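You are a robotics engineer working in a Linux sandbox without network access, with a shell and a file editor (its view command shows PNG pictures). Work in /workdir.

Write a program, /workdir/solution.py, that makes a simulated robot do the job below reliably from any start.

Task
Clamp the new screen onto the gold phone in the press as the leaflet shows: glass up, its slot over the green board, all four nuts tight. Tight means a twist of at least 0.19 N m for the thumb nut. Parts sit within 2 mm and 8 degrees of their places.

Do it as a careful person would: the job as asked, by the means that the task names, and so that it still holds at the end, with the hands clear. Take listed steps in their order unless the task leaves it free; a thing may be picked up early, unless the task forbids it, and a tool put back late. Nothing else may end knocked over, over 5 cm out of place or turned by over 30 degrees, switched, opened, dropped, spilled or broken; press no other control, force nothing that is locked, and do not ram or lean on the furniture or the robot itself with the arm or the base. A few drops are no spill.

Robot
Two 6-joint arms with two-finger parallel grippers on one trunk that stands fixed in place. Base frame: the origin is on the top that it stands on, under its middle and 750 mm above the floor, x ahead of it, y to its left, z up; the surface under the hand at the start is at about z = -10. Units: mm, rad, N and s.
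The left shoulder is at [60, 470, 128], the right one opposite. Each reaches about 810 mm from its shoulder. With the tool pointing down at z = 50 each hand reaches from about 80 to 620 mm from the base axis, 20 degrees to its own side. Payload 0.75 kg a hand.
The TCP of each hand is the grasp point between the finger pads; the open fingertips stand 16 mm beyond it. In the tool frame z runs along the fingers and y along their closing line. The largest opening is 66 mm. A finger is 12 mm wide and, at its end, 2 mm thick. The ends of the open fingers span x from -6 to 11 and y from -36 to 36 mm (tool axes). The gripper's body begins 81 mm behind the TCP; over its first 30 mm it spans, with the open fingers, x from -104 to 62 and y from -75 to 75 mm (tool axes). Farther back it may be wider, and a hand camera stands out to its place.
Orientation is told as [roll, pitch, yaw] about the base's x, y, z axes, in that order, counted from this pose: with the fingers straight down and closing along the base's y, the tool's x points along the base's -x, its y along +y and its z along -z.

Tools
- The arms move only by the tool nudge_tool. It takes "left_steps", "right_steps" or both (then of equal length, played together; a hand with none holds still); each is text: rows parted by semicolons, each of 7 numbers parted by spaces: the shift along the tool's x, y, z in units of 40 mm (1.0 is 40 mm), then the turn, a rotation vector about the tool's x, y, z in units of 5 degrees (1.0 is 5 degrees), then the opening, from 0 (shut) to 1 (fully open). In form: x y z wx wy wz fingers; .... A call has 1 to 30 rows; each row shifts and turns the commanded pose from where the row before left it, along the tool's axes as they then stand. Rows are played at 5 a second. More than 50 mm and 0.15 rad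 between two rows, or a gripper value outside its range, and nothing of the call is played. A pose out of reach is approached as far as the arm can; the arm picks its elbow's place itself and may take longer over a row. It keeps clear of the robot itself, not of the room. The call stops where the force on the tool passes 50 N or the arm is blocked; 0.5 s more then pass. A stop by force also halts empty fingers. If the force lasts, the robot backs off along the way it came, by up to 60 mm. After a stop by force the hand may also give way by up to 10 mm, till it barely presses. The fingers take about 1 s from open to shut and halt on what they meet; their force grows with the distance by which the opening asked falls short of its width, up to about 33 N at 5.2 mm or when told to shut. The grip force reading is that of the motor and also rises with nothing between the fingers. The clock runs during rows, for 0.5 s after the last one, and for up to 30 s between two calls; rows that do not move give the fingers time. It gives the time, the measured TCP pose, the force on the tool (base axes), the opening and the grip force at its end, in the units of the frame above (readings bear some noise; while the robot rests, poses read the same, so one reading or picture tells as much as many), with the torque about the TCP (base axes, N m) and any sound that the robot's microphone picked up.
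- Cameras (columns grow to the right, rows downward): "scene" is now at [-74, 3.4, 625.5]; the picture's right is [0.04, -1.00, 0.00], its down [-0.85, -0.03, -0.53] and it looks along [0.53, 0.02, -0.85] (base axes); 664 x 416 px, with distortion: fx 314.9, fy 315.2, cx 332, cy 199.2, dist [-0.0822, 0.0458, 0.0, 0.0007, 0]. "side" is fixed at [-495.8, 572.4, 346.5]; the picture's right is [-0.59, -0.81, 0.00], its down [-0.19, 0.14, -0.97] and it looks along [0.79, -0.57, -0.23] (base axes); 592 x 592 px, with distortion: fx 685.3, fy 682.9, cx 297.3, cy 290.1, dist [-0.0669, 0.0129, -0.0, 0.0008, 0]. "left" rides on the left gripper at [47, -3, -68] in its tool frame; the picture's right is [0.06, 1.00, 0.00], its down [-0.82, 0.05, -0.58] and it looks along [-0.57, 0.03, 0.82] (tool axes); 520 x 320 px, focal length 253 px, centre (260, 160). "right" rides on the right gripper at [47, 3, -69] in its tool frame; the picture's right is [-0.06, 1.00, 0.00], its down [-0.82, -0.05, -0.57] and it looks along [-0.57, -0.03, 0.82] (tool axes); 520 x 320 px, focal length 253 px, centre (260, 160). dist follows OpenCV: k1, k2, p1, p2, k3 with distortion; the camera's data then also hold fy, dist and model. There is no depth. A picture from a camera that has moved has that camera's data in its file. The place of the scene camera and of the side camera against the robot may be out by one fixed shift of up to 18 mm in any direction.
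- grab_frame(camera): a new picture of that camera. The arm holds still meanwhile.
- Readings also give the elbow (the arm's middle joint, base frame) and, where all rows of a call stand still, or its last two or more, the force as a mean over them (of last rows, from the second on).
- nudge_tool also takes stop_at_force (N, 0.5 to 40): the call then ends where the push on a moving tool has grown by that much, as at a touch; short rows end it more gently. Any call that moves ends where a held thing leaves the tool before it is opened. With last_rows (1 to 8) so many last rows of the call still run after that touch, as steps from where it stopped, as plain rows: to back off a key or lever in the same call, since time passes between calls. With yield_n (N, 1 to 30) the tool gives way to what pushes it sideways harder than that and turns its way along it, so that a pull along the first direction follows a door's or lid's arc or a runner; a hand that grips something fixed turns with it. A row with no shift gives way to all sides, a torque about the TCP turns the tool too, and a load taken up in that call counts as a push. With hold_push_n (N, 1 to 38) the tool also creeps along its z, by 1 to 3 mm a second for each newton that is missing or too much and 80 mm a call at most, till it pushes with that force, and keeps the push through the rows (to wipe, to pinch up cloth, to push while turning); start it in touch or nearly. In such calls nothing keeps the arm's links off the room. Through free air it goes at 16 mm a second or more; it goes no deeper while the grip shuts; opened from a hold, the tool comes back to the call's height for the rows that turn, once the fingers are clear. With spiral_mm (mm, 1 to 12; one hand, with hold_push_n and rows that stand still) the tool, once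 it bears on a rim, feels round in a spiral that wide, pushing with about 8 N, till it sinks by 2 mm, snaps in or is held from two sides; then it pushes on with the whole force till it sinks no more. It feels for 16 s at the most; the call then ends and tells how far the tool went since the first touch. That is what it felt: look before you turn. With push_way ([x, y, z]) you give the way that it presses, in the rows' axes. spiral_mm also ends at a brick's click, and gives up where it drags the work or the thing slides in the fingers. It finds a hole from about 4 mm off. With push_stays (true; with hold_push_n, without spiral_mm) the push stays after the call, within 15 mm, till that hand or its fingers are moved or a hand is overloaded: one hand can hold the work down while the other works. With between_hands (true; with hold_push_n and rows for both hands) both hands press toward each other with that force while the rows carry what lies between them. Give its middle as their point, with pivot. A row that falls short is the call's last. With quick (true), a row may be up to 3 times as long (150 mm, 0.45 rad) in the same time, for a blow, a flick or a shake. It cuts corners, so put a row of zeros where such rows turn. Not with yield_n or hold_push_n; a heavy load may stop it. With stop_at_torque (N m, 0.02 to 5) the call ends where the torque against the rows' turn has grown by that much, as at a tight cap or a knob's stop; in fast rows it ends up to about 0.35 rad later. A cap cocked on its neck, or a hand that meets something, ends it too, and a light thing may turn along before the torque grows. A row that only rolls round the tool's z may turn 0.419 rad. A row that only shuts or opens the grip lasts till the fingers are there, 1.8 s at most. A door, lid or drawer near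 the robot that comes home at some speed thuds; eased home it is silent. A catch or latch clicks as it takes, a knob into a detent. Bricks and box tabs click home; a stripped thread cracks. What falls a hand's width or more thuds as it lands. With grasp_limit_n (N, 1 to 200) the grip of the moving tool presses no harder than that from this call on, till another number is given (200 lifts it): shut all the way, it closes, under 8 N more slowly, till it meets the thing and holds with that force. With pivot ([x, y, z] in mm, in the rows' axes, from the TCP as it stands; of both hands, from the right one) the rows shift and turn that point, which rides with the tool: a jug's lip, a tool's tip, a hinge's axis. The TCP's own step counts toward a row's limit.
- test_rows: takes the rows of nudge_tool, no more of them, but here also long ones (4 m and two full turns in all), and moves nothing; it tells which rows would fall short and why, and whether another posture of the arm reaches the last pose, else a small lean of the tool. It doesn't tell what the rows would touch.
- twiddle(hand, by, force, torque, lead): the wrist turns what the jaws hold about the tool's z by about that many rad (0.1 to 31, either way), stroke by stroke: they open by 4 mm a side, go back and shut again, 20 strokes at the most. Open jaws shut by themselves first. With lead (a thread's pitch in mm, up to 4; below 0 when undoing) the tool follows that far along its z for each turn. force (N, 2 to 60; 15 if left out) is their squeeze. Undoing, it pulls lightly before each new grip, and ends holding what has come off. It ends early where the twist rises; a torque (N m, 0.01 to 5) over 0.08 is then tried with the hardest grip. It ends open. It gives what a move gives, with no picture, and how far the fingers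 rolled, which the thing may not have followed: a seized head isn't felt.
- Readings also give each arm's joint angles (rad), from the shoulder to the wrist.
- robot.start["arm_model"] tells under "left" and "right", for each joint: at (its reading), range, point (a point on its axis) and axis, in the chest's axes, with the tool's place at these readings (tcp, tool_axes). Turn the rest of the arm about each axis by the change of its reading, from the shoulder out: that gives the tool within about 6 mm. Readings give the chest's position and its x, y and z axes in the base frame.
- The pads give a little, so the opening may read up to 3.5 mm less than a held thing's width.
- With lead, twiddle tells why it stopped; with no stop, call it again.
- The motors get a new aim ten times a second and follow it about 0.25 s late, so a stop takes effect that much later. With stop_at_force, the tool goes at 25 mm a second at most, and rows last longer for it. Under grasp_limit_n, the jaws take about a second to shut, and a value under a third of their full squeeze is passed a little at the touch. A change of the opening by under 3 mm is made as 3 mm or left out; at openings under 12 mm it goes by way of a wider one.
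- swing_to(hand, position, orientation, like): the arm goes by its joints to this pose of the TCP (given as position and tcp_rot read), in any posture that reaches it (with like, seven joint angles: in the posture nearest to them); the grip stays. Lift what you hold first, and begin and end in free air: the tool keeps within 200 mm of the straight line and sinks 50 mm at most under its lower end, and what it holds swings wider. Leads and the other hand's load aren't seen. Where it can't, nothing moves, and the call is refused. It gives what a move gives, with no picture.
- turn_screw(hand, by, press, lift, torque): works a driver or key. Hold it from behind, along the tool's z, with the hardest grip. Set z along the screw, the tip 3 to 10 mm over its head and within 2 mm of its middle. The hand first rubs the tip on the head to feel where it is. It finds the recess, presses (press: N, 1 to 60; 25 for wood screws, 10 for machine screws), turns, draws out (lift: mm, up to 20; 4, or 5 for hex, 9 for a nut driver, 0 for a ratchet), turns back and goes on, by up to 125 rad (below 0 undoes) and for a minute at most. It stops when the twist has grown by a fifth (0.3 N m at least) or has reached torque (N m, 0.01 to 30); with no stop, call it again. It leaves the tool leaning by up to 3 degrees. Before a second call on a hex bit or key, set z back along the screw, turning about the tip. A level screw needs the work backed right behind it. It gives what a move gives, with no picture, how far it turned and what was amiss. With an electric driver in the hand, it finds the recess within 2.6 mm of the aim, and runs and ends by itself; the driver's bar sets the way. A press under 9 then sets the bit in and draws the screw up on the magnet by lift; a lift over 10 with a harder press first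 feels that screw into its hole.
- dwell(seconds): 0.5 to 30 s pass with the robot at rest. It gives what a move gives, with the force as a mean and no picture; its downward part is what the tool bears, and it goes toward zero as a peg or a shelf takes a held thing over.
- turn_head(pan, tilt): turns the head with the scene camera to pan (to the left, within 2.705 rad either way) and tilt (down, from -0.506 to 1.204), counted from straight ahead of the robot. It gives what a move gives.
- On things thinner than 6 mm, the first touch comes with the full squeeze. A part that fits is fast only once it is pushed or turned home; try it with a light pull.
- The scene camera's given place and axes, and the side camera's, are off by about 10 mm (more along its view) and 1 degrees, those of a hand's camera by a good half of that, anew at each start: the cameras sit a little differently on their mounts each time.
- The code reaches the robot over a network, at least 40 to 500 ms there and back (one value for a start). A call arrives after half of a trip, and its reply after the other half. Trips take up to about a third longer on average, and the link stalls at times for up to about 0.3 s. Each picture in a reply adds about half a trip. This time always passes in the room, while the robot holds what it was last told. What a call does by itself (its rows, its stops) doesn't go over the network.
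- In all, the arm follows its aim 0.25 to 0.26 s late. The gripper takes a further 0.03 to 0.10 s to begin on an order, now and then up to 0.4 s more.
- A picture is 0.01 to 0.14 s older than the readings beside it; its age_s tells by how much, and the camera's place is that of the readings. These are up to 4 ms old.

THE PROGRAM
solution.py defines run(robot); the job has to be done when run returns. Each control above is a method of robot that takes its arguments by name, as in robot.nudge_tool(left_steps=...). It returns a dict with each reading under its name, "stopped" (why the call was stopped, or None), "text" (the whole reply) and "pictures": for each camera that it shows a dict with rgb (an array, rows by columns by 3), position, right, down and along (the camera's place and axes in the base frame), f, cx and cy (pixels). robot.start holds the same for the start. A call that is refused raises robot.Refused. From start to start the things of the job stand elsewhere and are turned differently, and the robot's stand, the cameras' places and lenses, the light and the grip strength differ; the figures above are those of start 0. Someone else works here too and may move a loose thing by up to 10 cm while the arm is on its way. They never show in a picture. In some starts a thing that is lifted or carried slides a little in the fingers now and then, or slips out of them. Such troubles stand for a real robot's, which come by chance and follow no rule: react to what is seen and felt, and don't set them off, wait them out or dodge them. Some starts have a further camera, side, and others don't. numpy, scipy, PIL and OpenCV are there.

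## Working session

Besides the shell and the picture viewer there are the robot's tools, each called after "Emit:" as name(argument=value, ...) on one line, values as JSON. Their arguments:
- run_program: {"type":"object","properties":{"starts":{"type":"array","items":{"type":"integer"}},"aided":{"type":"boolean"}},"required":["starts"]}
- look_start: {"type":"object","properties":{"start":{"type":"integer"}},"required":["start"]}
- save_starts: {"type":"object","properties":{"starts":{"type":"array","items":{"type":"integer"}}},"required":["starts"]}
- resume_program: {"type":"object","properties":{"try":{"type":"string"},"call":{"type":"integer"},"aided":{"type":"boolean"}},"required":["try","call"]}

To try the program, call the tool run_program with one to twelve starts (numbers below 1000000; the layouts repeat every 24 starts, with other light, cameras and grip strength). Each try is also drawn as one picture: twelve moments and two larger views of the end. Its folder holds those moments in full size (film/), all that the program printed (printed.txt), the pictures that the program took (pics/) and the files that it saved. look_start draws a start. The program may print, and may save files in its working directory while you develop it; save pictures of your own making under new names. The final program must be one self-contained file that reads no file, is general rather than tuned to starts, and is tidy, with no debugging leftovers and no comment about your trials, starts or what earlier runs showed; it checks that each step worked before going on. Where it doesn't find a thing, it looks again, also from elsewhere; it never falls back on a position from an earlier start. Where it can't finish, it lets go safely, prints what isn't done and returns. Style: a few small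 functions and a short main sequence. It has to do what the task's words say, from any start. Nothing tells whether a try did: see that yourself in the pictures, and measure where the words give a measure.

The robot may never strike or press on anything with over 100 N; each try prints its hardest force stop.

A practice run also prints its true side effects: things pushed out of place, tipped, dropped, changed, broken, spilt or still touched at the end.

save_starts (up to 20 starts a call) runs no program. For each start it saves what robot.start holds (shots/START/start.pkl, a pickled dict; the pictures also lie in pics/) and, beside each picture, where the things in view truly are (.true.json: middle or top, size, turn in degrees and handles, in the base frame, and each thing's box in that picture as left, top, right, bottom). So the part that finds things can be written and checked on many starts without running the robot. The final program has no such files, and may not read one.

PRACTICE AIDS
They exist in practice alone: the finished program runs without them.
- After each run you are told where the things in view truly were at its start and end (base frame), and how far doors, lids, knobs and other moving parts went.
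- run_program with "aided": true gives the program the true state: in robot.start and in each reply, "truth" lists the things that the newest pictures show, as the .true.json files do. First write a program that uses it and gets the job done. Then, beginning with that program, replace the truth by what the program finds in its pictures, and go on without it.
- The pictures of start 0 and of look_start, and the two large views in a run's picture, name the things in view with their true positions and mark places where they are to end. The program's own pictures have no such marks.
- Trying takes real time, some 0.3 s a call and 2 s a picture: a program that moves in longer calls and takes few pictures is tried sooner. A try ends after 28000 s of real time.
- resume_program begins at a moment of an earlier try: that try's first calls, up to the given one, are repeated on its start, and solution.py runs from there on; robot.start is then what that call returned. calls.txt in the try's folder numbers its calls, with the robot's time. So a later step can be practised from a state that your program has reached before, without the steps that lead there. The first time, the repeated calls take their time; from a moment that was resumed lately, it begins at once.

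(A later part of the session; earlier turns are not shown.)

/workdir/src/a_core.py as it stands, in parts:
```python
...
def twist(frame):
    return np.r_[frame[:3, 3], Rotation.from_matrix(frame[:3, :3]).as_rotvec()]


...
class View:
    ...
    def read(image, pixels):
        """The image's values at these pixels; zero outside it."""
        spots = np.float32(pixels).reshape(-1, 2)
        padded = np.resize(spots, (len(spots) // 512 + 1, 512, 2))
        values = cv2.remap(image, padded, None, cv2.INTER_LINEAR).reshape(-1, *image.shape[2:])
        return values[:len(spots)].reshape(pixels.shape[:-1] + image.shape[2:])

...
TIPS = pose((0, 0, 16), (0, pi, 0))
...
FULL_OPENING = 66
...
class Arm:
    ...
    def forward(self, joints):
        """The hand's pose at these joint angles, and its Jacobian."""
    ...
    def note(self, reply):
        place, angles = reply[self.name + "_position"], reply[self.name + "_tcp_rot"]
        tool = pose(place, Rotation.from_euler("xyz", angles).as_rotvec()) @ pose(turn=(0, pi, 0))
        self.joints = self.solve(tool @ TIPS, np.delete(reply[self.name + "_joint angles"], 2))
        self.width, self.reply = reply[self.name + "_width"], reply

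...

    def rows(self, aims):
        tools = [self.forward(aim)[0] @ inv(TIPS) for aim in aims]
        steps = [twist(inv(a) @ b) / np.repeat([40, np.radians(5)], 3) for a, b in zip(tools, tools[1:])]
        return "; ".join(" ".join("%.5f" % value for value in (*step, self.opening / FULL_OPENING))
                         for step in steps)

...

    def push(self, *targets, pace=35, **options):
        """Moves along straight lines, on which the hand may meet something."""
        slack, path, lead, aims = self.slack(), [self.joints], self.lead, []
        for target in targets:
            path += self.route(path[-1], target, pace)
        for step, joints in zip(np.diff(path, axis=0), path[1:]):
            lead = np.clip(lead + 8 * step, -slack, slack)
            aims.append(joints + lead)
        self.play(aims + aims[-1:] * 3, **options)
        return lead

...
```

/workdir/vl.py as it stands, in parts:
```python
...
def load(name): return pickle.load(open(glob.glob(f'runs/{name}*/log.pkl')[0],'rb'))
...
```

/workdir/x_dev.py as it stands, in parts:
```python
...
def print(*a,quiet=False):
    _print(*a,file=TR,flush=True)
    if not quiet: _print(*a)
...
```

```bash
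cd /workdir && cat src/b_find.py src/c_calib.py src/d_world.py
```

```text
# ---------------------------------------------------------------- finding things

HOLDER = 11


def scaled(kind, scale):
    return lambda eye: outline(kind, eye / scale) * np.r_[np.ones(3) * scale, np.ones(6)]


def seeds(view, kind, height, step):
    """Places on the table whose colour in the view suits this kind of thing."""
    x, y = np.mgrid[-60:660:step, -680:480:step]
    places = np.stack([x, y, np.full(x.shape, height)], -1)
    spots = view.pixels(places + (0, 0, 20 if kind == "peg" else 8))
    farthest = view.eye[2] * (1.2 if kind == "toppled peg" else 1.6)
    seen = (view.read(view.free, spots) > 0.99) & (norm(places - view.eye, axis=-1) < farthest)
    if not seen.any():
        return places[seen]
    red, green, blue = np.moveaxis(view.read(view.log, spots), -1, 0)
    warmth, wood = red - blue, np.median((red - blue)[seen])
    suits = {"peg": warmth > wood + 0.35, "toppled peg": warmth > wood + 0.3, "washer": warmth > wood + 0.1,
             "pad": warmth < -0.35, "bar": red - green > 0.55, "leaflet": x > 350,
             "tray": (warmth > 0.2) & (red > np.median(red[seen]))}.get(kind, abs(warmth) < 0.3)
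    size = {"press": 80, "bar": 10, "peg": 6, "toppled peg": 8, "washer": 18, "nut": 20}.get(kind, 40)
    share = cv2.blur(np.float32(suits & seen), (size // step, size // step))
    return places[share > (0.35 if size < 30 else 0.6)]


def likely_poses(view, kind, scale, height, step, count):
    """Level poses at this height at which the view may show a kind of thing, best first."""
    places = seeds(view, kind, height, step)
    if kind in ROUNDS:
        eye, yaws = np.array([200, 0, 330]), bearing((view.eye - places).T)
    else:
        turns = {"leaflet": np.arange(-0.6, 0.6, 0.04), "toppled peg": np.arange(0, 2 * pi, 0.2)}.get(
            kind, np.arange(0, 2 * pi if kind in ("phone", "screen") else pi, step / 60))
        eye, yaws = np.array([0, 0, 2000]), np.tile(turns, len(places))
        places = np.repeat(places, len(turns), axis=0)
    found = []
    for frame, score in view.match(scaled(kind, scale), eye, places, yaws, 0.8 * step):
        if score > 0.25 and len(found) < count and all(apart(frame, other) > 12 for other in found):
            found.append(frame)
    return found


def contrast(view, shape, frame):
    return view.match(shape, apply(inv(frame), view.eye), frame[None, :3, 3], bearing(frame[:, :1]), 2)[0][1]


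def sight_press(view, table):
    """The press in a view whose camera's pose and the kit's scale are only roughly known."""
    fits = []
    for scale in (0.8, 0.88, 0.96, 1.05, 1.15):
        shape = scaled("press", scale)
        for guess in likely_poses(view, "press", scale, table, 10, 2):
            frame, share, _ = view.fit(shape, guess, spread(15, 15, 20, 0.06, 0.06, 0.1), 12)
            if share > 0.6 and contrast(view, shape, frame) > 0.25:
                fits.append((share, frame, scale))
    if not fits:
        raise Trouble("the press is not in view")
    return max(fits, key=lambda fit: fit[0])[1:]


# ---------------------------------------------------------------- calibration

PRESS_VIEWS = [(185, 80, 0), (135, 90, 0), (125, 50, 1.2), (140, 130, 0.9), (230, 170, 0),
               (140, 130, -0.9), (125, 50, -1.2), (125, 25, 0)]
CLEAR = 135


def park(arm, table):
    arm.travel(level((300, 430 * arm.side, table + 190)), table + CLEAR)


def measure_mount(arm):
    """Finds where the camera sits from the fingers' outline in its pictures."""
    shifts = np.mgrid[-18:19:1.5, -18:19:1.5, -24:25:3].reshape(3, -1).T
    fits = []
    for opening in (30, 48, FULL_OPENING):
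        arm.grip(opening)
        view = View(arm.snap(), arm.mount)
        fingers = lambda eye: finger_edges(arm.width)
        guess = view.match(fingers, view.eye, shifts, np.zeros(len(shifts)), 1)[0][0]
        frame, share, _ = view.fit(fingers, guess, spread(3, 3, 3, 0.004, 0.004, 0.004), 1.5, arm.mount)
        if share > 0.7:
            fits.append(twist(inv(frame)))
    if not fits:
        raise Trouble("the %s camera does not show the fingers clearly" % arm.name)
    shift = np.median(fits, axis=0)
    arm.mount = pose(shift[:3], shift[3:]) @ arm.mount


class Calibration:
    """Fits the joints' zeros, the cameras' mounts, the press's pose and the kit's scale to sightings."""

    def __init__(self, arms, press):
        self.arms, self.mounts, self.sightings = arms, [arm.mount for arm in arms], []
        self.prior = np.r_[np.zeros(24), press[:3, 3], bearing(press[:, 0]), 1]
        self.leeway = np.r_[np.tile([0.04] * 6 + [0.5] * 3 + [0.004] * 3, 2), 20, 20, 6, 0.05, 0.06]
        self.state = self.prior
        self.take(self.state)

    def take(self, state):
        for arm, mount, values in zip(self.arms, self.mounts, state[:24].reshape(2, 12)):
            arm.offsets, arm.mount = values[:6], mount @ pose(values[6:9], values[9:])
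        self.press, self.scale = level(state[24:27], state[27]), state[28]

    def errors(self, state):
        """Where each sighting puts the press, as a twist from where it is taken to be."""
        self.take(state)
        return np.array([twist(inv(self.press) @ arm.forward(joints + arm.offsets)[0] @ arm.mount
                               @ sized(seen, self.scale)) for arm, joints, seen in self.sightings])

    def add(self, arm, view):
        scale, doubt = self.scale, spread(10, 10, 10, 0.04, 0.04, 0.04)
        frame, share, _ = view.fit(scaled("press", scale), self.press, doubt, 9)
        if share < 0.7:
            frame, scale = sight_press(view, self.press[2, 3])
        if frame[:3, 0] @ self.press[:3, 0] < 0:
            frame = frame @ level((0, 0, 0), pi)
        seen = inv(view.camera) @ view.fit(scaled("press", scale), frame, 4 * doubt, 2)[0]
        self.sightings.append((arm, arm.joints, sized(seen, 1 / scale)))
        self.state = least_squares(self.misfit, self.state, x_scale=self.leeway, max_nfev=8).x
        self.take(self.state)

    def misfit(self, state):
        errors = self.errors(state) / (0.3, 0.3, 0.5, 0.003, 0.003, 0.002)
        return np.r_[errors.ravel(), (state - self.prior) / self.leeway]


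def scene_view(robot, pan=0.0, tilt=1.0):
    robot.turn_head(pan=pan, tilt=tilt)
    picture = robot.grab_frame(camera="scene")["pictures"]["scene"]
    return View(picture, camera_of(picture))


def calibrate(robot, arms):
    view = scene_view(robot)
    frame = sight_press(view, -5)[0]
    way = frame[:3, 3] - view.eye
    fit = Calibration(arms, level(view.eye + way * (-5 - view.eye[2]) / way[2], bearing(frame[:, 0])))
    for arm in arms:
        for height, back, swing in PRESS_VIEWS:
            target = arm.viewpoint(fit.press[:3, 3], height, back, swing)
            if arm.reaches(target):
                arm.travel(target, -100)
                with suppress(Trouble):
                    fit.add(arm, arm.look())
        park(arm, fit.press[2, 3])
    return fit


# ---------------------------------------------------------------- the bench

COUNTS = {"phone": 1, "screen": 1, "pad": 1, "bar": 2, "tray": 1, "plate": 1, "nut": 4, "peg": 6, "washer": 4}
SWEEP = {"right": [(230, -470, 0), (390, -470, 0), (390, -260, 0), (230, -260, 0), (70, -300, 0.5),
                   (60, -250, 1.5), (110, -50, 0), (250, -50, 0), (390, -50, 0)],
         "left": [(390, 310, 0), (230, 310, 0), (70, 300, -0.3), (60, 250, -1.5), (110, 130, 0),
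                  (250, 130, 0), (390, 130, 0)]}


class Thing:
    """A thing's pose, and the doubt about it."""

    def __init__(self, kind, scale, frame):
        self.kind, self.scale, self.frame, self.quality = kind, scale, frame, 0
        self.part, self.shape = kind.split()[-1], scaled(kind, scale)
        self.body, self.posture = body(kind) * scale, np.eye(4) if kind == self.part else sized(TOPPLED, scale)
        self.forget()

    def forget(self):
        self.frame = level(self.frame[:3, 3], 0 if self.kind in ROUNDS else bearing(self.frame[:, 0]))
        self.doubt = spread(4, 4, 4 if self.part == "peg" else 1.5, 0.003, 0.003, 0.06)

    def refit(self, view, slop):
        """Moves the pose to where a view shows the thing, if it does; gives the share of edges met."""
        doubt = self.doubt + spread(0.3, 0.3, 0.3, 0.002, 0.002, 0.003)
        frame, share, doubt = view.fit(self.shape, self.frame, doubt, slop)
        if share < 0.55:
            return 0
        self.frame, self.doubt = frame, doubt
        return share

    def shown(self, view):
        return (view.read(view.free, view.pixels(self.points())) > 0.99).mean()

    def points(self):
        return apply(self.frame, self.body)

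    def solid(self):
        low, high = self.body.min(0) * (1, 1, 0), self.body.max(0)
        return solid(self.frame, low, high, high[0] if self.kind in ROUNDS else 0)

    def overlaps(self, other):
        """Whether two sightings claim the same place; a peg may well be on top of a washer."""
        if {self.part, other.part} == {"peg", "washer"}:
            return False
        middle = np.array([(*self.frame[:2, 3], other.frame[2, 3])])
        return gaps(middle, [other.solid()])[0] < (10 if self.part == other.part == "peg" else 4)


def solid(frame, low, high, rounding=0.0):
    """An obstacle: a box between two corners in a frame, its upright edges rounded."""
    half = np.subtract(high, low) / 2 - (rounding, rounding, 0)
    return inv(frame @ pose(np.add(low, high) / 2)), half, rounding


def post(frame, x, y, radius, height):
    return solid(frame, (x - radius, y - radius, 0), (x + radius, y + radius, height), radius)


def gaps(points, solids):
    """How near a cloud of points comes to each of these obstacles."""
    frames, halves, roundings = (np.array(column) for column in zip(*solids))
    x, y, z = np.moveaxis(abs(frames[:, :3, :3] @ points.T + frames[:, :3, 3:]) - halves[..., None], 1, 0)
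    return np.maximum(np.hypot(np.maximum(x, 0), np.maximum(y, 0)) - roundings[:, None], z).min(1)


class Bench:
    """The robot, and what it knows of the press and of the loose things around it."""

    def __init__(self, robot):
        self.robot, self.arms = robot, [Arm(robot, "right"), Arm(robot, "left")]
        for arm in self.arms:
            park(arm, -5)
            measure_mount(arm)
        fit = calibrate(robot, self.arms)
        self.scale, self.table, self.active = fit.scale, fit.press[2, 3], None
        self.press = Thing("press", fit.scale, fit.press)
        self.seen, self.fitted, self.cradle = [], [], []
        self.leaflet = self.find_leaflet()

    def find_leaflet(self):
        view = scene_view(self.robot)
        frame = view.fit(self.press.shape, self.press.frame,
                         spread(10, 10, 14, 0.015, 0.015, 0.015), 25, view.camera)[0]
        view.camera = self.press.frame @ inv(frame) @ view.camera
        for guess in likely_poses(view, "leaflet", 1, self.table, 12, 1):
            return view.fit(scaled("leaflet", 1), guess, spread(10, 10, 0.1, 0.001, 0.001, 0.05), 10)[0]
        raise Trouble("the leaflet is not in view")

    def use(self, arm):
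        """Clears the table's middle of the other arm."""
        if self.active not in (None, arm):
            park(self.active, self.table)
        self.active = arm

    def placed(self):
        return [Thing(kind, self.scale, self.press.frame @ seat) for kind, seat in self.fitted]

    def missing(self, part):
        return COUNTS[part] - sum(kind == part for kind, _ in self.fitted)

    def loose(self):
        """The best sightings that agree with each other and with the number of parts in the kit."""
        chosen = []
        for part in COUNTS:
            rivals = [thing for thing in self.seen if thing.part == part]
            room = len(chosen) + self.missing(part)
            for thing in sorted(rivals, key=lambda rival: 0.1 * (rival.kind != part) - rival.quality):
                if len(chosen) < room and not any(thing.overlaps(other) for other in chosen):
                    chosen.append(thing)
        return chosen

    def fixtures(self):
        table, size = level((0, 0, self.table)), self.scale
        found = [post(table, 0, 0, 64, 15), post(table, 0, 0, 50, 105), post(table, 0, 0, 32, 600),
                 solid(self.leaflet @ SLOPE, (0, -230, -150), (330, 230, 0)), self.press.solid()]
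        for y in (-470, 470):
            found += [solid(table, (-200, y - 110, 0), (165, y + 110, 25)), post(table, 60, y, 80, 170)]
        return found + self.cradle + [post(self.press.frame, x * size, y * size, 4.3, STUD_TOP * size) for x, y in STUDS]

    def solids(self, without=None):
        things = self.loose() + [thing for thing in self.placed() if thing.kind == "peg"]
        return self.fixtures() + [thing.solid() for thing in things if thing is not without]

    def sightings(self, view, kind):
        step = 5 if kind in SLABS else 2
        height = self.table + HOLDER * (kind == "screen")
        for guess in likely_poses(view, kind, self.scale, height, step, 3 if kind in SLABS else 8):
            thing = Thing(kind, self.scale, guess)
            thing.quality = thing.refit(view, step) * contrast(view, thing.shape, thing.frame)
            if thing.quality > 0.35 and gaps(thing.points().mean(0)[None], self.fixtures()).min() > 0:
                yield thing

    def update(self, view):
        """Takes in what a view shows of the loose things, and drops those that are gone."""
        view.hide(apply(self.leaflet @ SLOPE, [(x, y, 0) for x in (5, 220) for y in (-220, 220)]))
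        for kind in [part for part in COUNTS if self.missing(part)] + ["toppled peg"] * bool(self.missing("peg")):
            fresh = list(self.sightings(view, kind))
            for thing in [thing for thing in self.seen if thing.kind == kind]:
                again = max((new for new in fresh if apart(thing.frame, new.frame) < 12),
                            key=lambda new: new.quality, default=None)
                fresh = [new for new in fresh if apart(thing.frame, new.frame) >= 12]
                if again and again.quality > thing.quality - 0.1:
                    thing.frame, thing.doubt, thing.quality = again.frame, again.doubt, again.quality
                elif not again and thing.shown(view) > 0.9 and apart(thing.frame, view.camera) < 0.7 * view.eye[2]:
                    self.seen.remove(thing)
            self.seen += fresh

    def take(self, thing):
        """Notes that a thing has left its place; the screen leaves its cradle there."""
        self.seen = [other for other in self.seen if not other.overlaps(thing)]
        if thing.kind == "screen" and not self.cradle:
            self.cradle = [solid(thing.frame, (-58, -25, -HOLDER), (58, 25, 0))]

    def survey(self):
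        self.seen = []
        for arm in self.arms:
            self.use(arm)
            arm.grip(FULL_OPENING)
            for x, y, yaw in SWEEP[arm.name]:
                station = arm.within_reach(level((x, y, self.table + 210), yaw) @ pose(turn=(0, 0.15, 0)))
                arm.travel(station, self.table + CLEAR)
                self.update(arm.look())
```

```bash
cd /workdir && cat src/e_plan.py src/f_act.py x_dev.py dev mk
```

```text
# ---------------------------------------------------------------- choosing how to move a part

WIDTHS = {"peg": 11.6, "washer": 20, "nut": 26, **{kind: size[1] for kind, size in SLABS.items()}}
PITCHES = [0, -0.15, -0.3, 0.3, -0.45, 0.45, -0.6, 0.6, -0.72, 0.72]
OVER_PEGS, OVER_STUDS = 45, 82
Move = namedtuple("Move", "cost arm thing pitch pick goals")


GRIPPER = np.vstack([block((-62, -46, -31), (-21, -7, 7, 21), (68, 97)),
                     block((-32, 0, 32), np.linspace(-75, 75, 11), (97, 130)),
                     block((55, 80, 104), (-30, 0, 30), (108, 150))]
                    + [ring(0, 0, z, 48, 10) for z in (170, 220, 260)])


def hand_cloud(opening):
    fingers = [finger_corners(opening, side, up) for side in (1, -1) for up in range(0, 66, 8)]
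    middles = [(corners[:2] + corners[:1:-1]) / 2 for corners in fingers]
    return np.vstack([GRIPPER, *fingers, *middles])


def opening_for(thing):
    return min(WIDTHS[thing.part] * thing.scale + 12, FULL_OPENING)


def variants(part, frame):
    """The poses in which a part looks as it does in this one."""
    count = 24 if part in ROUNDS else 1 if part == "screen" else 2
    return [frame @ level((0, 0, 0), 2 * pi * index / count) for index in range(count)]


def grasps(thing, pitch):
    """The hand's poses at which it can take a thing with its fingers pitched by this much."""
    height = {"peg": 17 * thing.scale, "screen": -2}.get(thing.kind, 0) + 6 * abs(np.sin(pitch))
    middle = thing.frame @ pose((4 if thing.kind == "toppled peg" else 0, 0, height))
    tilt = pose(turn=(0, pitch, 0)) @ pose((2.5 + 3 * np.tan(pitch) * (thing.kind != "peg"), 0, 0))
    return [frame @ tilt for frame in variants("peg" if thing.kind in ROUNDS else "slab", middle)]


def ranked(bench, arm, hands, opening, solids, height):
    """Yields the cost and pose of those hand poses that are clear and in reach, the easiest first."""
    cloud, costed = hand_cloud(opening), []
    for hand in hands:
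        over = raised(hand, max(bench.table + height - hand[2, 3], 10))
        span = max(norm(arm.outward(hand)), norm(arm.outward(over)))
        if span < SPAN:
            points = apply(hand, cloud)
            room = np.r_[gaps(points, solids), points[:len(GRIPPER), 2].min() - bench.table]
            roll = wrapped(bearing(np.cross(hand[:3, 1], (0, 0, 1))) - bearing(arm.outward(hand)))
            cost = 8 * np.exp(-room / 3).sum() + 0.25 * abs(roll) + max(0, span - 575) / 25
            costed += [(cost + 3 * np.arccos(min(hand[2, 2], 1)), hand, over)] * int(room.min() > 0.5)
    for cost, hand, over in sorted(costed, key=lambda entry: entry[0]):
        if arm.reaches(hand) and arm.reaches(over):
            yield cost, hand


def ways_to_put(bench, arm, thing, grip, goals):
    solids = bench.solids(without=thing)
    return ranked(bench, arm, [goal @ inv(grip) for goal in goals], opening_for(thing), solids, OVER_STUDS)


def best_move(bench, things, goals):
    """The easiest way to take one of these things to one of these poses with a single grasp."""
    best = Move(np.inf, *[None] * 5)
    for pitch, arm, thing in product(PITCHES, bench.arms, things):
        if 3 * abs(pitch) < best.cost:
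            picks = ranked(bench, arm, grasps(thing, pitch), opening_for(thing), bench.solids(thing), OVER_PEGS)
            for cost, pick in islice(picks, 1 if thing.kind in ROUNDS else 2):
                cost += 0.3 * (arm is not bench.active) + 4 * (1 - thing.quality)
                if cost < best.cost:
                    grip = inv(pick) @ thing.frame @ thing.posture
                    cost += next(ways_to_put(bench, arm, thing, grip, goals), [np.inf])[0]
                    best = Move(cost, arm, thing, pitch, pick, goals) if cost < best.cost else best
    return best


def free_spots(bench, kind):
    """Yields a part at empty places of the table, those nearest to the press first."""
    solids = bench.solids()
    places = sorted(block(range(130, 480, 35), range(-350, 280, 35), bench.table),
                    key=lambda place: norm(place - bench.press.frame[:3, 3]))
    for place, yaw in product(places, [0] if kind in ROUNDS else np.arange(8) * pi / 4):
        spot = Thing(kind, bench.scale, level(place, yaw))
        if gaps(np.vstack([spot.points(), (spot.points() + place) / 2]), solids).min() > 28:
            yield spot


def next_move(bench, things, goals):
    """A move to the goal, or else to a place on the table from which the goal is easier to reach."""
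    best = best_move(bench, things, goals)
    if best.cost < 12:
        return best
    part, detours = things[0].part, []
    for spot in islice(free_spots(bench, part), 40):
        spot.quality = 1
        onward = best_move(bench, [spot], goals).cost
        if onward < 6:
            move = best_move(bench, things, variants(part, spot.frame))
            if move.cost + onward + 2 < best.cost:
                return move
    if best.arm is None:
        raise Trouble("no grasp takes a %s to its place" % part)
    return best


# ---------------------------------------------------------------- handling parts

CARRY = 98
SQUEEZE = {"screen": 12, "pad": 8, "phone": 20}


def above(bench, arm, frame, load=None):
    """The nearest pose over this one at which the hand and its load clear the low things."""
    cloud = GRIPPER if load is None else np.vstack([GRIPPER, load.points()])
    lowest = min(frame[2, 3], apply(frame, cloud)[:, 2].min())
    return arm.within_reach(raised(frame, max(0, bench.table + CARRY - lowest)))


def carry(bench, arm, target, load=None):
    """Takes the hand to a place above a pose, over the low things and round the tall ones."""
    bench.use(arm)
    cloud = hand_cloud(arm.opening) if load is None else np.vstack([hand_cloud(arm.width), load.points()])
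    ends = [above(bench, arm, frame, load) for frame in (arm.hand, target)]
    round_about = [arm.within_reach(level((260, end[1, 3], end[2, 3]), bearing(end[:, 0]))) for end in ends]

    def room(way):
        path, solids = [arm.posture(way[0])], bench.fixtures()
        with suppress(Trouble):
            for frame in way[1:]:
                path += arm.route(path[-1], frame, 35)
            return min(gaps(apply(arm.forward(joints + arm.offsets)[0], cloud), solids).min() for joints in path)
        return -np.inf

    way = max([ends, [ends[0], *round_about, ends[1]]], key=lambda way: min(room(way), 12) - len(way))
    arm.move(*way)


def aim(arm, target, point, tolerance):
    """Brings a point of the hand's frame over its place at the target."""
    for _ in range(4):
        miss = norm((apply(target, point) - apply(arm.hand, point))[:2])
        if miss < tolerance:
            break
        if miss > 4:
            arm.move(raised(target, arm.hand[2, 3] - target[2, 3]))
        else:
            arm.trim(target, point)


class Load:
    """A part in a hand."""

    def __init__(self, arm, thing, grip):
        self.arm, self.thing, self.grip = arm, thing, grip

    def points(self):
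        return apply(self.grip, body(self.thing.part) * self.thing.scale)

    def refit(self, view):
        """Follows the part where it has slid in the fingers."""
        if abs(self.arm.width + 1.5 - WIDTHS[self.thing.part] * self.thing.scale) > 4:
            raise Trouble("the %s is not in the hand" % self.thing.part)
        part, scale = self.thing.part, self.thing.scale
        squashed = (self.arm.width + 0.6) / WIDTHS[part] if part == "pad" else scale
        hand, doubt = self.arm.hand, spread(2, 0.3, 1, 0.005, 0.02, 0.005)
        frame, share, _ = view.fit(scaled(part, (scale, squashed, scale)), hand @ self.grip, doubt, 4, hand)
        if share > 0.6:
            self.grip = inv(hand) @ frame
        view.hide(apply(hand, self.points()))
        return share


def pick(bench, move):
    arm, thing = move.arm, move.thing
    target = lambda: min(grasps(thing, move.pitch), key=lambda hand: norm((hand - move.pick)[:3, :3]))
    arm.opening = FULL_OPENING
    carry(bench, arm, move.pick @ pose((-35 * (thing.part in SLABS), 0, 0)))
    bench.update(arm.look())
    if thing not in bench.loose() or apart(target(), move.pick) > 10:
        raise Trouble("the %s is not where it was" % thing.part)
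    arm.opening = opening_for(thing)
    heights = np.array([bench.table + OVER_PEGS, thing.points()[:, 2].max() + 6]) - target()[2, 3]
    arm.move(above(bench, arm, target()), raised(target(), max(heights[0], heights[1] + 25)))
    arm.move(raised(target(), heights[1]))
    if not thing.refit(arm.look(), 4):
        raise Trouble("the %s is not where it was" % thing.part)
    aim(arm, target(), (0, 0, 0), 0.8 if thing.part in STACK else 1.5)
    arm.push(raised(arm.hand, target()[2, 3] - 1 - arm.hand[2, 3]))
    thing.refit(arm.look(), 3)
    aim(arm, target(), (0, 0, 0), 1.5)
    grip = inv(target()) @ thing.frame @ thing.posture
    grip[[0, 2], 3] = (inv(arm.hand) @ thing.frame @ thing.posture)[[0, 2], 3]
    arm.grip(0, grasp_limit_n=SQUEEZE.get(thing.part, 200))
    bench.take(thing)
    arm.move(raised(arm.hand, 25))
    load = Load(arm, thing, grip)
    load.refit(arm.look())
    return load


def sight(bench, load):
    """Looks at the part in the hand and at the press behind it."""
    view = load.arm.look()
    load.refit(view)
    for thing in bench.placed():
        view.hide(thing.points())
    return bench.press.refit(view, 5)


def lower(arm, depth, travel):
    """Lowers the hand in stages to a height; tells whether nothing held it back."""
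    start = arm.hand
    for left in np.linspace(travel, -3, int(travel // 12) + 2)[1:]:
        arm.push(raised(start, depth + left - start[2, 3]))
        if arm.hand[2, 3] > depth + max(left + 4, 3.5):
            return False
    return True


def release(bench, load):
    arm = load.arm
    arm.grip(opening_for(load.thing))
    arm.move(raised(arm.hand, bench.table + OVER_STUDS - arm.hand[2, 3]))


def fit_in(bench, load, seats):
    """Puts the part in the hand onto one of its seats, given in the press's frame."""
    arm, part = load.arm, load.thing.part
    ways = ways_to_put(bench, arm, load.thing, load.grip, [bench.press.frame @ seat for seat in seats])
    planned = next(ways, None)
    if planned is None:
        raise Trouble("the %s lies too far off in the hand" % part)
    seat = min(seats, key=lambda seat: norm(bench.press.frame @ seat @ inv(load.grip) - planned[1]))
    target = lambda: bench.press.frame @ seat @ inv(load.grip)
    entry = (DECK if part == "peg" else DECK + 27 if part in STACK else STUD_TOP) * bench.scale - seat[2, 3] + 3
    carry(bench, arm, target(), load)
    bench.press.forget()
    if not sight(bench, load) and part not in STACK:
        raise Trouble("the press is not where it was")
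    arm.move(raised(target(), max(entry + 15, bench.table + OVER_STUDS - 5 - target()[2, 3])))
    for _ in range(3):
        arm.move(raised(target(), entry))
        sight(bench, load)
        aim(arm, target(), load.grip[:3, 3], 0.7 if part == "peg" else 1)
        if lower(arm, target()[2, 3] + max(0, load.grip[2, 3]), entry):
            release(bench, load)
            arm.grip(FULL_OPENING)
            check = Thing(part, bench.scale, bench.press.frame @ seat)
            check.refit(arm.look(), 5)
            return seat
        arm.move(raised(arm.hand, 12))
    raise Trouble("the %s does not go in" % part)


def set_down(bench, load, goals):
    """Puts the part in the hand on the table."""
    arm = load.arm
    target = next(ways_to_put(bench, arm, load.thing, load.grip, goals))[1]
    carry(bench, arm, target, load)
    load.refit(arm.look())
    arm.move(raised(target, 12))
    arm.push(raised(arm.hand, target[2, 3] - 2 - arm.hand[2, 3]))
    release(bench, load)
    arm.grip(FULL_OPENING)
    bench.update(arm.look())


# ---------------------------------------------------------------- the job

STACK = {"phone": 2, "screen": 10, "pad": 12.4, "plate": 18.4}
STEPS = ([("peg", level((x, y, DECK - 9))) for x, y in HOLES]
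         + [(part, level((0, 0, DECK + height))) for part, height in STACK.items()]
         + [("bar", level((x, 0, DECK + 28.4), pi / 2)) for x in (31, -31)]
         + [("washer", level((x, y, DECK + 38.4))) for x, y in STUDS]
         + [("nut", level((x, y, DECK + 49))) for x, y in STUDS])


def install(bench, part, seat):
    seats = variants(part, dict(bench.fitted)["phone"] @ pose((0, 0, 8 * bench.scale)) if part == "screen" else seat)
    for _ in range(4):
        things = [thing for thing in bench.loose() if thing.part == part]
        if not things:
            bench.survey()
            continue
        goals = [bench.press.frame @ seat for seat in seats]
        move = next_move(bench, things, goals)
        load = pick(bench, move)
        if move.goals is goals:
            bench.fitted.append((part, fit_in(bench, load, seats)))
            return
        set_down(bench, load, move.goals)
    raise Trouble("a %s could not be fitted" % part)


def run(robot):
    bench = Bench(robot)
    bench.survey()
    for part, seat in STEPS:
        install(bench, part, sized(seat, bench.scale))


import pickle, time, os, sys, traceback
np.set_printoptions(suppress=True,precision=1,linewidth=170)
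CFG=dict(stop=99,resume=None,verbose=1,surveyonly=0)
#CFG
TR=open('trace.txt','w'); _print=print; CALLS=[]
def print(*a,quiet=False):
    _print(*a,file=TR,flush=True)
    if not quiet: _print(*a)
LOG=[]; T0=time.time(); G={}
class Proxy:
    def __init__(s,r,start=None): s.r=r; s.n=0; s.start=start or r.start; s.Refused=r.Refused
    def __getattr__(s,k):
        def f(**a):
            s.n+=1; o=getattr(s.r,k)(**a); G['clock']=o.get('clock'); CALLS.append((s.n,k,a,{x:y for x,y in o.items() if x not in('pictures','truth')}))
            if o.get('stopped'): print('   !! stopped',s.n,k,o['stopped'])
            if 'sound' in o['text'].lower(): print('   !! sound',s.n,[l for l in o['text'].split('\n') if 'sound' in l.lower()])
            if o.get('truth'): G['truth']=o['truth']
            return o
        return f
def err(a,b): return np.r_[(a-b)[:3,3],twist(a@inv(b))[3:]*57.3]
def wrap(owner,name,after=None,before=None):
    old=owner[name] if isinstance(owner,dict) else getattr(owner,name)
    def new(*a,**k):
        if before: before(*a,**k)
        o=old(*a,**k)
        if after: after(o,*a,**k)
        return o
    owner.__setitem__(name,new) if isinstance(owner,dict) else setattr(owner,name,new)
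def V(*a):
    print('     ',G['robot'].n,*a,quiet=True)
def _look(v,arm,*a):
    G['views']=G.get('views',0)+1
    v.rec=dict(n=G['robot'].n,arm=arm.name,pic=dict(G['pic'],rgb=cv2.imencode('.jpg',np.uint8(G['pic']['rgb']),[1,97])[1]),hand=arm.hand,mount=arm.mount,width=arm.width,by=sys._getframe(2).f_code.co_name,fits=[]); LOG.append(v.rec)
wrap(Arm,'snap',lambda o,arm:G.update(pic=o)); wrap(Arm,'look',_look)
def _push(o,arm,*t,**k):
    G.setdefault('moves',[]).append(dict(n=G['robot'].n,arm=arm.name,j0=G['j0'],l0=G['l0'],goal=arm.posture(t[-1]),j=arm.joints,lead=o,err=err(arm.hand,t[-1]),by=sys._getframe(2).f_code.co_name))
    V(sys._getframe(2).f_code.co_name,'z%.1f'%(t[-1][2,3]-G['bench'].table) if 'bench' in G else '',err(arm.hand,t[-1]),'F',np.array(arm.reply[arm.name+'_wrist_force']))
wrap(Arm,'push',_push,lambda arm,*t,**k:G.update(j0=arm.joints,l0=arm.lead))
wrap(Arm,'trim',lambda o,arm,t,p:V('trim',G['m0'],'->',(apply(arm.hand,p)-apply(t,p))[:2]),lambda arm,t,p:G.update(m0=(apply(arm.hand,p)-apply(t,p))[:2]))
wrap(Arm,'grip',lambda o,arm,*a,**k:V('grip',arm.width,arm.reply[arm.name+'_grasp_force']))
def _refit(o,t,view,*a):
    by=sys._getframe(2).f_code.co_name
    if by!='sightings':
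        V('refit',t.kind,'%.2f'%o,err(t.frame,G['f0']),'z%.1f'%(t.frame[2,3]-G['bench'].table)); view.rec['fits'].append((t.kind,t.frame,o))
wrap(Thing,'refit',_refit,lambda t,*a:G.update(f0=t.frame))
def _lrefit(o,l,view):
    V('load','%.2f'%(o or 0),l.grip[:3,3],'pitch %.1f'%np.degrees(np.arctan2(l.grip[0,2],l.grip[2,2]))); view.rec['fits'].append((l.thing.part,l.arm.hand@l.grip,o))
wrap(Load,'refit',_lrefit)
wrap(globals(),'next_move',lambda m,b,t,g:print('  ',G['robot'].n,m.thing.kind,m.thing.frame[:2,3].round(),'q%.2f'%m.thing.quality,m.arm.name,m.pitch,'cost %.1f'%m.cost,'' if m.goals is g else 'RELAY %s'%m.goals[0][:2,3],quiet=m.goals is g))
def _tr(s,*a):
    f=sys._getframe(1).f_code.co_name
    if f not in('solve','sight_press'): print('   TROUBLE',G['robot'].n,f,*a)
Trouble.__init__=_tr
def dump(b):
    return dict(n=b.robot.n,start={k:v for k,v in b.robot.start.items() if k!='pictures'},arms=[{k:v for k,v in vars(a).items() if k not in('robot','reply')} for a in b.arms],active=b.active and b.arms.index(b.active),
        press=b.press.frame,seen=[(t.kind,t.frame,t.quality) for t in b.seen],rest={k:v for k,v in vars(b).items() if k not in('robot','arms','active','press','seen')})
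def restore(S,robot):
    b=Bench.__new__(Bench); b.cradle=[]; vars(b).update(S['rest']); b.fitted=list(b.fitted); b.robot=robot; b.arms=[]
    for d in S['arms']:
        a=Arm.__new__(Arm); vars(a).update(d); a.robot=robot; b.arms.append(a)
    b.active=None if S['active'] is None else b.arms[S['active']]; b.press=Thing('press',b.scale,S['press']); b.seen=[]
    for k,F,q in S['seen']:
        t=Thing(k,b.scale,F); t.quality=q; b.seen.append(t)
    return b
STATES=[]
def _inst(b,part,*a):
    STATES.append(dump(b))
    if len(b.fitted)>=CFG['stop']: raise KeyboardInterrupt
    print('step',len(b.fitted),part,'call',b.robot.n,'t %.0f'%(time.time()-T0),quiet=True)
wrap(globals(),'install',None,_inst)
wrap(Bench,'survey',lambda o,b:print('survey',b.robot.n,'s %.3f'%b.scale,b.press.frame[:3,3],' '.join('%s%.2f'%(t.kind[:3],t.quality) for t in b.loose() if t.quality<.8),len(b.loose())),lambda b:G.update(bench=b))
_run=run
def run(robot):
    G['robot']=robot=Proxy(robot)
    try:
        if CFG['resume']:
            S=[s for s in pickle.load(open(CFG['resume'][0],'rb'))['states'] if s['n']==CFG['resume'][1]][0]
            robot.n=S['n']; robot.start=S['start']; G['bench']=b=restore(S,robot)
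            exec(CFG.get('fix',''))
            for part,seat in STEPS[len(b.fitted):]: install(b,part,sized(seat,b.scale))
        else: _run(robot)
    except KeyboardInterrupt: pass
    except Trouble: pass
    except Exception: print(traceback.format_exc()[-900:])
    print('end: fitted',len(G['bench'].fitted),'call',robot.n,'t %.0f'%(time.time()-T0),'clock',G.get('clock'))
    pickle.dump(dict(log=LOG,calls=CALLS,states=STATES,moves=G.get('moves'),scale=G['bench'].scale),open('log.pkl','wb'))
#!/bin/bash
# ./dev "stop=3,verbose=2" [extra.py]: solution.py with the development harness
cd /workdir; sed "s|^#CFG|CFG.update($1)|" x_dev.py > /tmp/x_dev.py; ./mk /tmp/x_dev.py $2
#!/bin/bash
# ./mk [extra files]: solution.py = src/*.py + extra
cd /workdir; cat src/*.py "$@" > solution.py; python -c "import ast;ast.parse(open('solution.py').read())" && wc -l solution.py
```

```bash
cd /workdir && ls runs/018_start17 && tail -40 runs/018_start17/trace.txt && cat vl.py && python - <<'E'
import pickle,numpy as np
L=pickle.load(open('runs/018_start17/log.pkl','rb'))
for n,k,a,o in L['calls'][-8:]:
    print(n,k,{x:(y[:160] if isinstance(y,str) else y) for x,y in a.items()})
    for s in ('left','right'):
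        if s+'_steps' in a: print('    ',o[s+'_position'],o[s+'_tcp_rot'],o[s+'_joint angles'],o[s+'_wrist_force'],o[s+'_width'],o[s+'_grasp_force'])
E
tail -5 runs/018_start17/calls.txt | cut -c1-400
```

```text
calls.txt
film
film.png
log.pkl
pics
printed.txt
solution.py
trace.txt
      392 trim [-0.6 -1.1] -> [-0.7 -1.2]
      394 trim [-0.7 -1.2] -> [1.1 1.1]
      396 trim [1.1 1.1] -> [ 0.6 -0.3]
      397 lower z68.5 [ 0.8  0.6  3.2  0.2 -0.3 -0.1] F [0.1 1.3 3.2]
      398 lower z56.1 [ 0.5  0.2  2.8  0.2 -0.1 -0.1] F [-0.2  2.4  2. ]
      399 lower z43.7 [ 1.4 -0.3  3.4  0.1 -0.2 -0.1] F [0.2 0.9 3.2]
      400 grip 31.0 0.1
      401 move z82.0 [ 0.4  2.1  5.7  0.7 -0.4  0. ] F [ 0.1 -1.  -5.6]
      402 grip 65.9 0.0
      403 refit bar 0.74 [ 1.   0.  -0.3  0.  -0.   0. ] z44.9
step 12 washer call 403 t 217
   403 washer [432. -55.] q0.99 right 0 cost 0.3 
      404 move z98.0 [-0.6  0.7 -1.  -0.1  0.4 -0.4] F [-13.2 -13.4  -3.5]
      406 move z45.0 [-2.4 -2.4 -6.3 -0.7  0.4  0. ] F [1.6 1.6 3.3]
      407 move z13.4 [ 0.4  0.4  0.6  0.1 -0.3  0.1] F [1.  0.4 2.6]
      408 refit washer 0.95 [-0.  -0.7  0.4  0.  -0.   0.3] z1.5
      409 pick z0.5 [ 1.   0.4  1.8 -0.  -0.1 -0. ] F [-1.1  0.9  5.1]
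      410 refit washer 0.95 [-0.1 -0.2  0.5 -0.   0.  -0.1] z2.0
      412 trim [1.  1.9] -> [0.3 1.1]
      413 grip 18.6 30.2
^^^^^^^^^^^^^^^^^
  File "solution.py", line 1151, in new
    o=old(*a,**k)
  File "solution.py", line 467, in push
    self.play(aims + aims[-1:] * 3, **options)
    ~~~~~~~~~^^^^^^^^^^^^^^^^^^^^^^^^^^^^^^^^^
  File "solution.py", line 454, in play
    self.note(self.robot.nudge_tool(**{self.name + "_steps": self.rows(part)}, **options))
              ~~~~~~~~~~~~~~~~~~~~~^^^^^^^^^^^^^^^^^^^^^^^^^^^^^^^^^^^^^^^^^^^^^^^^^^^^^^
  File "solution.py", line 1140, in f
    s.n+=1; o=getattr(s.r,k)(**a); G['clock']=o.get('clock'); CALLS.append((s.n,k,a,{x:y for x,y in o.items() if x not in('pictures','truth')}))
              ~~~~~~~~~~~~~~^^^^^
           ~~~~~~~~~~~~^^
Refused: row 1 steps farther than a row can; nothing moved

end: fitted 12 call 414 t 229 clock 772.7
# python vl.py RUN_START n0 n1 [cols] [k]: views of a log with their fits
from t_load import *
import sys
def load(name): return pickle.load(open(glob.glob(f'runs/{name}*/log.pkl')[0],'rb'))
def recview(l):
    l=dict(l,pic=dict(l['pic'],rgb=cv2.imdecode(l['pic']['rgb'],1))); return mkview(l)
def show(l,scale,k=1):
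    v=recview(l); o=draw(v,[(scaled(kind,scale),F,(0,255,0) if q else (0,0,255)) for kind,F,q in l['fits']],k)
    o=cv2.rotate(o,cv2.ROTATE_180); cv2.putText(o,'%d %s %s'%(l['n'],l['by'],' '.join('%s%.2f'%(f[0][:3],f[2] or 0) for f in l['fits'])),(3,14),0,.5,(0,255,255),1); return o
if __name__=='__main__':
    D=load(sys.argv[1]); a=sys.argv[2:]
    sel=[int(x) for x in a[0].split(',')] if ',' in a[0] or '-' not in a[0] else range(int(a[0].split('-')[0]),int(a[0].split('-')[1])+1)
    k=float(a[2]) if len(a)>2 else 1
    mont([show(l,D['scale'],k) for l in D['log'] if l['n'] in sel],'v/a.png',int(a[1]) if len(a)>1 else 3,rot=False)
406 nudge_tool {'right_steps': '0.10398 -0.13975 -0.26038 0.07681 -0.18752 -0.13706 0.50235; -0.02346 0.04126 0.66095 0.00325 -0.00224 -0.06355 0.50235; 0.02567 0.06915 1.13497 0.02788 0.39337'}
     [431.3, -69.8, 42.0] [-0.068, 0.064, 0.768] [0.846, 0.84, 0.0, 0.876, -0.063, 1.497, 0.082] [1.6, 1.6, 3.3] 33.0 0.1
407 nudge_tool {'right_steps': '-0.11291 0.06129 0.62423 -0.08303 -0.14448 -0.04100 0.50235; 0.00000 0.00000 -0.00000 0.00000 0.00000 -0.00000 0.50235; 0.00000 0.00000 -0.00000 0.00000 0.00000'}
     [433.6, -67.3, 17.1] [-0.065, 0.047, 0.775] [0.845, 0.86, 0.0, 0.922, -0.063, 1.414, 0.079] [1.0, 0.4, 2.6] 33.0 0.1
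408 grab_frame {'camera': 'right'}
409 nudge_tool {'right_steps': '-0.01239 0.02181 0.33111 -0.00331 -0.00013 -0.01911 0.50235; 0.00000 -0.00000 -0.00000 0.00000 0.00000 -0.00000 0.50235; 0.00000 -0.00000 -0.00000 0.00000 0.000'}
     [434.2, -67.0, 5.4] [-0.065, 0.047, 0.777] [0.845, 0.876, 0.0, 0.932, -0.063, 1.388, 0.079] [-1.1, 0.9, 5.1] 33.0 0.1
410 grab_frame {'camera': 'right'}
411 nudge_tool {'right_steps': '0.04758 -0.01688 -0.00030 0.03871 0.10919 -0.00570 0.50235; 0.00000 0.00000 0.00000 -0.00000 0.00000 0.00000 0.50235; 0.00000 0.00000 0.00000 -0.00000 0.00000 0'}
     [433.8, -67.7, 5.2] [-0.065, 0.053, 0.778] [0.845, 0.876, 0.0, 0.93, -0.063, 1.395, 0.077] [-8.3, -7.7, 2.5] 33.0 0.0
412 grab_frame {'camera': 'right'}
413 nudge_tool {'right_steps': '-0.00000 0.00000 0.00000 0.00000 0.00000 -0.00000 0.00000; -0.00000 0.00000 0.00000 0.00000 0.00000 -0.00000 0.00000', 'grasp_limit_n': 200}
     [437.9, -72.4, 5.5] [-0.066, 0.055, 0.768] [0.834, 0.878, 0.0, 0.929, -0.063, 1.398, 0.075] [-8.2, -10.5, 3.4] 18.6 30.2
409 768.0 s nudge_tool
410 768.5 s grab_frame
411 770.3 s nudge_tool
412 770.9 s grab_frame
413 772.7 s nudge_tool
```

```bash
cd /workdir && python - <<'E'
import re
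p='src/a_core.py'; s=open(p).read()
old=s[s.index('    def rows(self, aims):'):s.index('    def push(self')]
new='''    def row(self, start, end):
        """The step between two sets of motor angles, in nudge_tool's units."""
        tools = [self.forward(joints)[0] @ inv(TIPS) for joints in (start, end)]
        return twist(inv(tools[0]) @ tools[1]) / np.repeat([40, np.radians(5)], 3)

    def play(self, aims, **options):
        """Leads the joints' commands through these angles, from the present command on."""
        path = [self.joints + self.lead]
        for aim in aims:
            shift, turn = norm(self.row(path[-1], aim).reshape(2, 3), axis=1)
            path += list(np.linspace(path[-1], aim, 2 + int(max(shift / 1.2, turn / 1.65)))[1:])
        for start in range(0, len(path) - 1, 30):
            part = path[start:start + 31]
            rows = [(*self.row(a, b), self.opening / FULL_OPENING) for a, b in zip(part, part[1:])]
            text = "; ".join(" ".join("%.5f" % value for value in row) for row in rows)
            self.note(self.robot.nudge_tool(**{self.name + "_steps": text}, **options))
            self.lead = np.zeros(6) if self.reply["stopped"] else part[-1] - self.joints
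            if self.reply["stopped"]:
                break

'''
s=s.replace(old,new); open(p,'w').write(s)
E
./dev "stop=17,resume=('/workdir/runs/018_start17/log.pkl',403)"
```

```text
1216 solution.py
```

Emit:
resume_program(try="018_start17", call=403, aided=true)

```text
start 17: the program ran to its end; ended at 980 s after 132 calls; force stops 0; side effects: none; picture: runs/019_start17/film.png
truly, at the start (base frame, mm): press base middle [283.0, -45.0, 30.0], turned -92.0 degrees; brass peg middle [339.0, 108.0, 11.0], turned -125.0 degrees; brass peg middle [177.0, -16.0, 11.0], turned -6.0 degrees; brass peg middle [386.0, -13.0, 11.0], turned -120.0 degrees; brass peg middle [84.0, 130.0, 11.0], turned -56.0 degrees; brass peg middle [468.0, 16.0, 11.0], turned -67.0 degrees; brass peg middle [115.0, -45.0, 11.0], turned -115.0 degrees; gold phone middle [129.0, -214.0, -3.0], turned -60.0 degrees; new screen middle [275.0, -284.0, 4.0], turned 15.0 degrees; blue rubber pad middle [247.0, -419.0, -4.0], turned 96.0 degrees; pressure plate middle [433.0, -466.0, -2.0], turned -107.0 degrees; red clamp bar middle [452.0, -187.0, -2.0], turned -178.0 degrees; red clamp bar middle [385.0, -304.0, -2.0], turned -170.0 degrees; yellow washer middle [424.0, -63.0, -4.0], turned -21.0 degrees; yellow washer middle [71.0, 138.0, -4.0], turned -25.0 degrees; yellow washer middle [132.0, 154.0, -4.0], turned 63.0 degrees
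truly, at the end (base frame, mm): press base middle [283.0, -45.0, 30.0], turned -92.0 degrees; brass peg middle [285.0, 28.0, 16.0], turned -106.0 degrees; brass peg middle [323.0, 6.0, 16.0], turned 22.0 degrees; brass peg middle [242.0, -96.0, 16.0], turned -46.0 degrees; brass peg middle [319.0, -99.0, 16.0], turned -85.0 degrees; brass peg middle [280.0, -117.0, 16.0], turned -17.0 degrees; brass peg middle [246.0, 9.0, 16.0], turned -177.0 degrees; gold phone middle [283.0, -45.0, 15.0], turned -92.0 degrees; new screen middle [282.0, -45.0, 20.0], turned -93.0 degrees; blue rubber pad middle [283.0, -44.0, 24.0], turned 88.0 degrees; pressure plate middle [281.0, -43.0, 33.0], turned -92.0 degrees; red clamp bar middle [281.0, -78.0, 43.0], turned 88.0 degrees; red clamp bar middle [284.0, -13.0, 43.0], turned 88.0 degrees; yellow washer middle [234.0, -10.0, 52.0], turned -10.0 degrees; yellow washer middle [332.0, -80.0, 52.0], turned -54.0 degrees; yellow washer middle [334.0, -14.0, 52.0], turned 80.0 degrees
end: fitted 17 call 535 t 377 clock None
```

```bash
cd /workdir && cat runs/019_start17/trace.txt | cut -c1-130 | sed -n '1,32p;95,140p'; python vl.py 019 510-535 3 1
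```

```text
step 12 washer call 403 t 124
   403 washer [432. -55.] q0.99 right 0 cost 0.3 
      404 move z98.0 [-0.2  1.  -1.2 -0.   0.2 -0.5] F [-12.  -14.3  -3.7]
      406 move z45.0 [-1.1 -3.2 -6.7 -0.8  0.4 -0.1] F [1.8 1.5 3.2]
      407 move z13.4 [-0.6  0.1  0.5  0.1  0.3  0. ] F [1.8 1.7 2.7]
      408 refit washer 0.95 [ 0.1 -0.7  0.5 -0.  -0.   0.6] z1.6
      409 pick z0.6 [ 0.2 -0.   1.5 -0.  -0.  -0. ] F [1. 1. 5.]
      410 refit washer 1.00 [-0.3 -0.4  0.4 -0.  -0.   0.4] z2.0
      411 grip 18.6 30.0
      412 move z27.0 [ 1.4  3.1  7.8  0.8 -0.9  0.3] F [ 0.3 -0.2 -6.1]
      413 load 0.41 [-3.3  0.  -0.2] pitch -0.0
      414 move z98.2 [-0.2 -2.3 -3.6 -0.6 -0.3  0. ] F [ 6.2 12.9  1.1]
      415 load 0.50 [-3.3  0.  -0.2] pitch -0.0
      415 refit press 0.97 [-0.1 -0.5 -0.1 -0.1  0.  -0.2] z0.3
      416 move z94.6 [ 3.   3.   6.2  0.6 -0.4 -0.2] F [ -5.  -10.8  -1.4]
      417 move z79.6 [ 1.3 -3.  -4.7 -0.5  0.  -0.1] F [ 2.8  5.5 11.6]
      418 load 0.56 [-3.3  0.  -0.2] pitch -0.0
      418 refit press 0.89 [ 0.5 -0.4 -0.1 -0.1 -0.  -0.1] z0.2
      420 trim [ 0.7 -2.7] -> [ 0.4 -2.5]
      422 trim [ 0.4 -2.5] -> [-1.7  1.3]
      424 trim [-1.7  1.3] -> [-0.9  0.2]
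      425 lower z66.1 [ 0.3  0.   1.9  0.  -0.1  0. ] F [1.7 1.6 3.9]
      426 lower z52.7 [ 0.8  0.5  2.6  0.1 -0.3  0. ] F [0.9 1.2 4.9]
      427 grip 32.6 0.0
      428 move z82.0 [ 1.7  3.   6.3  0.6 -0.5 -0. ] F [ 1.3  0.2 -4.5]
      429 grip 65.6 0.0
      430 refit washer 0.78 [ 0.1 -0.2  1.  -0.  -0.   0.3] z56.6
step 13 washer call 430 t 193
   430 washer [ 76. 139.] q0.93 right -0.15 cost 2.0 
      431 move z98.0 [-1.5 -0.  -4.9 -0.8 -0.7 -0.1] F [  1.2 -18.2  -2.3]
      433 move z45.0 [ 2.3 -1.3 -6.8 -0.8  0.1  0. ] F [-0.9  2.   3.4]
      434 move z12.0 [-0.3 -0.3 -0.1  0.1  0.1  0.1] F [ 1.  21.2 -1.5]
      495 refit press 0.93 [ 0.  -0.9  0.  -0.  -0.   0. ] z0.3
      496 move z94.7 [ 2.7  0.3 -1.8  0.1 -0.   0.2] F [-0.6  2.2  0.8]
      497 move z79.7 [-1.9  2.3  1.   0.5  0.2 -0. ] F [  8.7 -21.4   0.4]
      498 load 0.50 [-3.4  0.  -0.3] pitch -0.0
      498 refit press 0.86 [-0.1  0.2  0.2  0.  -0.  -0. ] z0.5
      500 trim [-1.8  2.5] -> [-1.3  0.8]
      502 trim [-1.3  0.8] -> [ 0.8 -0.7]
      504 trim [ 0.8 -0.7] -> [ 0.1 -0.6]
      505 lower z66.5 [ 0.1 -0.2 -1.  -0.  -0.1 -0. ] F [  6.5 -21.    0.4]
      506 lower z53.1 [-0.2 -0.4  3.7 -0.4 -0.1 -0.1] F [  5.4 -19.    2.5]
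      507 grip 33.3 0.0
      508 move z82.0 [ 0.5 -1.9  0.  -0.3 -0.1  0.1] F [-6.8 17.4 -2.2]
      509 grip 65.9 0.0
      510 refit washer 0.56 [ 0.1  1.   2.7 -0.1 -0.  -0.2] z58.6
step 16 nut call 510 t 343
   510 nut [128. 244.] q0.98 left 0 cost 0.2 
      511 move z98.0 [-1.2  2.   3.  -1.3 -0.3  0.4] F [ 3.  -6.  -1.1]
      513 move z45.0 [ 0.8 -1.1  0.2  0.5  0.  -0.4] F [0.7 0.6 3.6]
      514 move z19.6 [ 0.5 -0.4 -0.5  0.3  0.  -0.2] F [ 0.6 -0.7  3.8]
      515 refit nut 0.83 [0.1 0.3 1.5 0.  0.  0.4] z2.5
      516 pick z1.5 [-0.2 -0.7 -0.1 -0.1  0.   0.1] F [ 0.5 -0.5  3.5]
      517 refit nut 0.68 [ 0.   0.   0.3  0.1  0.  -0.7] z2.8
      519 trim [ 0.5 -1.6] -> [-0.   0.1]
      520 grip 26.2 30.1
      521 move z25.5 [-0.5 -0.6  1.5 -0.3 -0.1 -0.1] F [ 1.6 -2.  -4.3]
      522 load 0.78 [-2.7  0.7  2.3] pitch 0.9
      523 move z98.0 [ 2.9  0.9 -3.4  0.5 -0.   0.5] F [-3.3  6.7 -0.3]
      524 load 0.73 [-3.   0.7  2.7] pitch 2.4
      524 refit press 0.96 [-0.5 -0.2 -0.5  0.  -0.  -0.3] z0.0
      525 move z91.6 [-0.4  1.8 -6.3  0.6  0.5 -0.3] F [  4.4 -11.2  -1.5]
      526 move z76.6 [-2.4 -0.6 -0.5  0.3 -0.2  0.1] F [ 1.2 -0.6  2.8]
      527 load 0.73 [-3.3  0.8  2.8] pitch 4.1
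      527 refit press 0.86 [ 0.1 -0.3 -0.1 -0.  -0.  -0.1] z-0.1
      529 trim [-2.4 -0.2] -> [-0.2  0.6]
      530 lower z71.5 [ 0.5 -0.9  2.9 -0.2 -0.1  0. ] F [0.  0.9 3.1]
      531 lower z63.8 [ 0.6 -0.9  6.  -0.2 -0.1  0. ] F [ 0.8 -2.3 10.6]
      532 grip 39.4 0.1
      533 move z82.0 [ 0.7 -2.9  5.3 -0.6 -0.  -0. ] F [ 1.  -1.7 -4.3]
      534 grip 65.9 0.0
      535 refit nut 0.78 [ 0.7 -1.1  4.3  0.   0.  -1.7] z70.8
end: fitted 17 call 535 t 377 clock None
```

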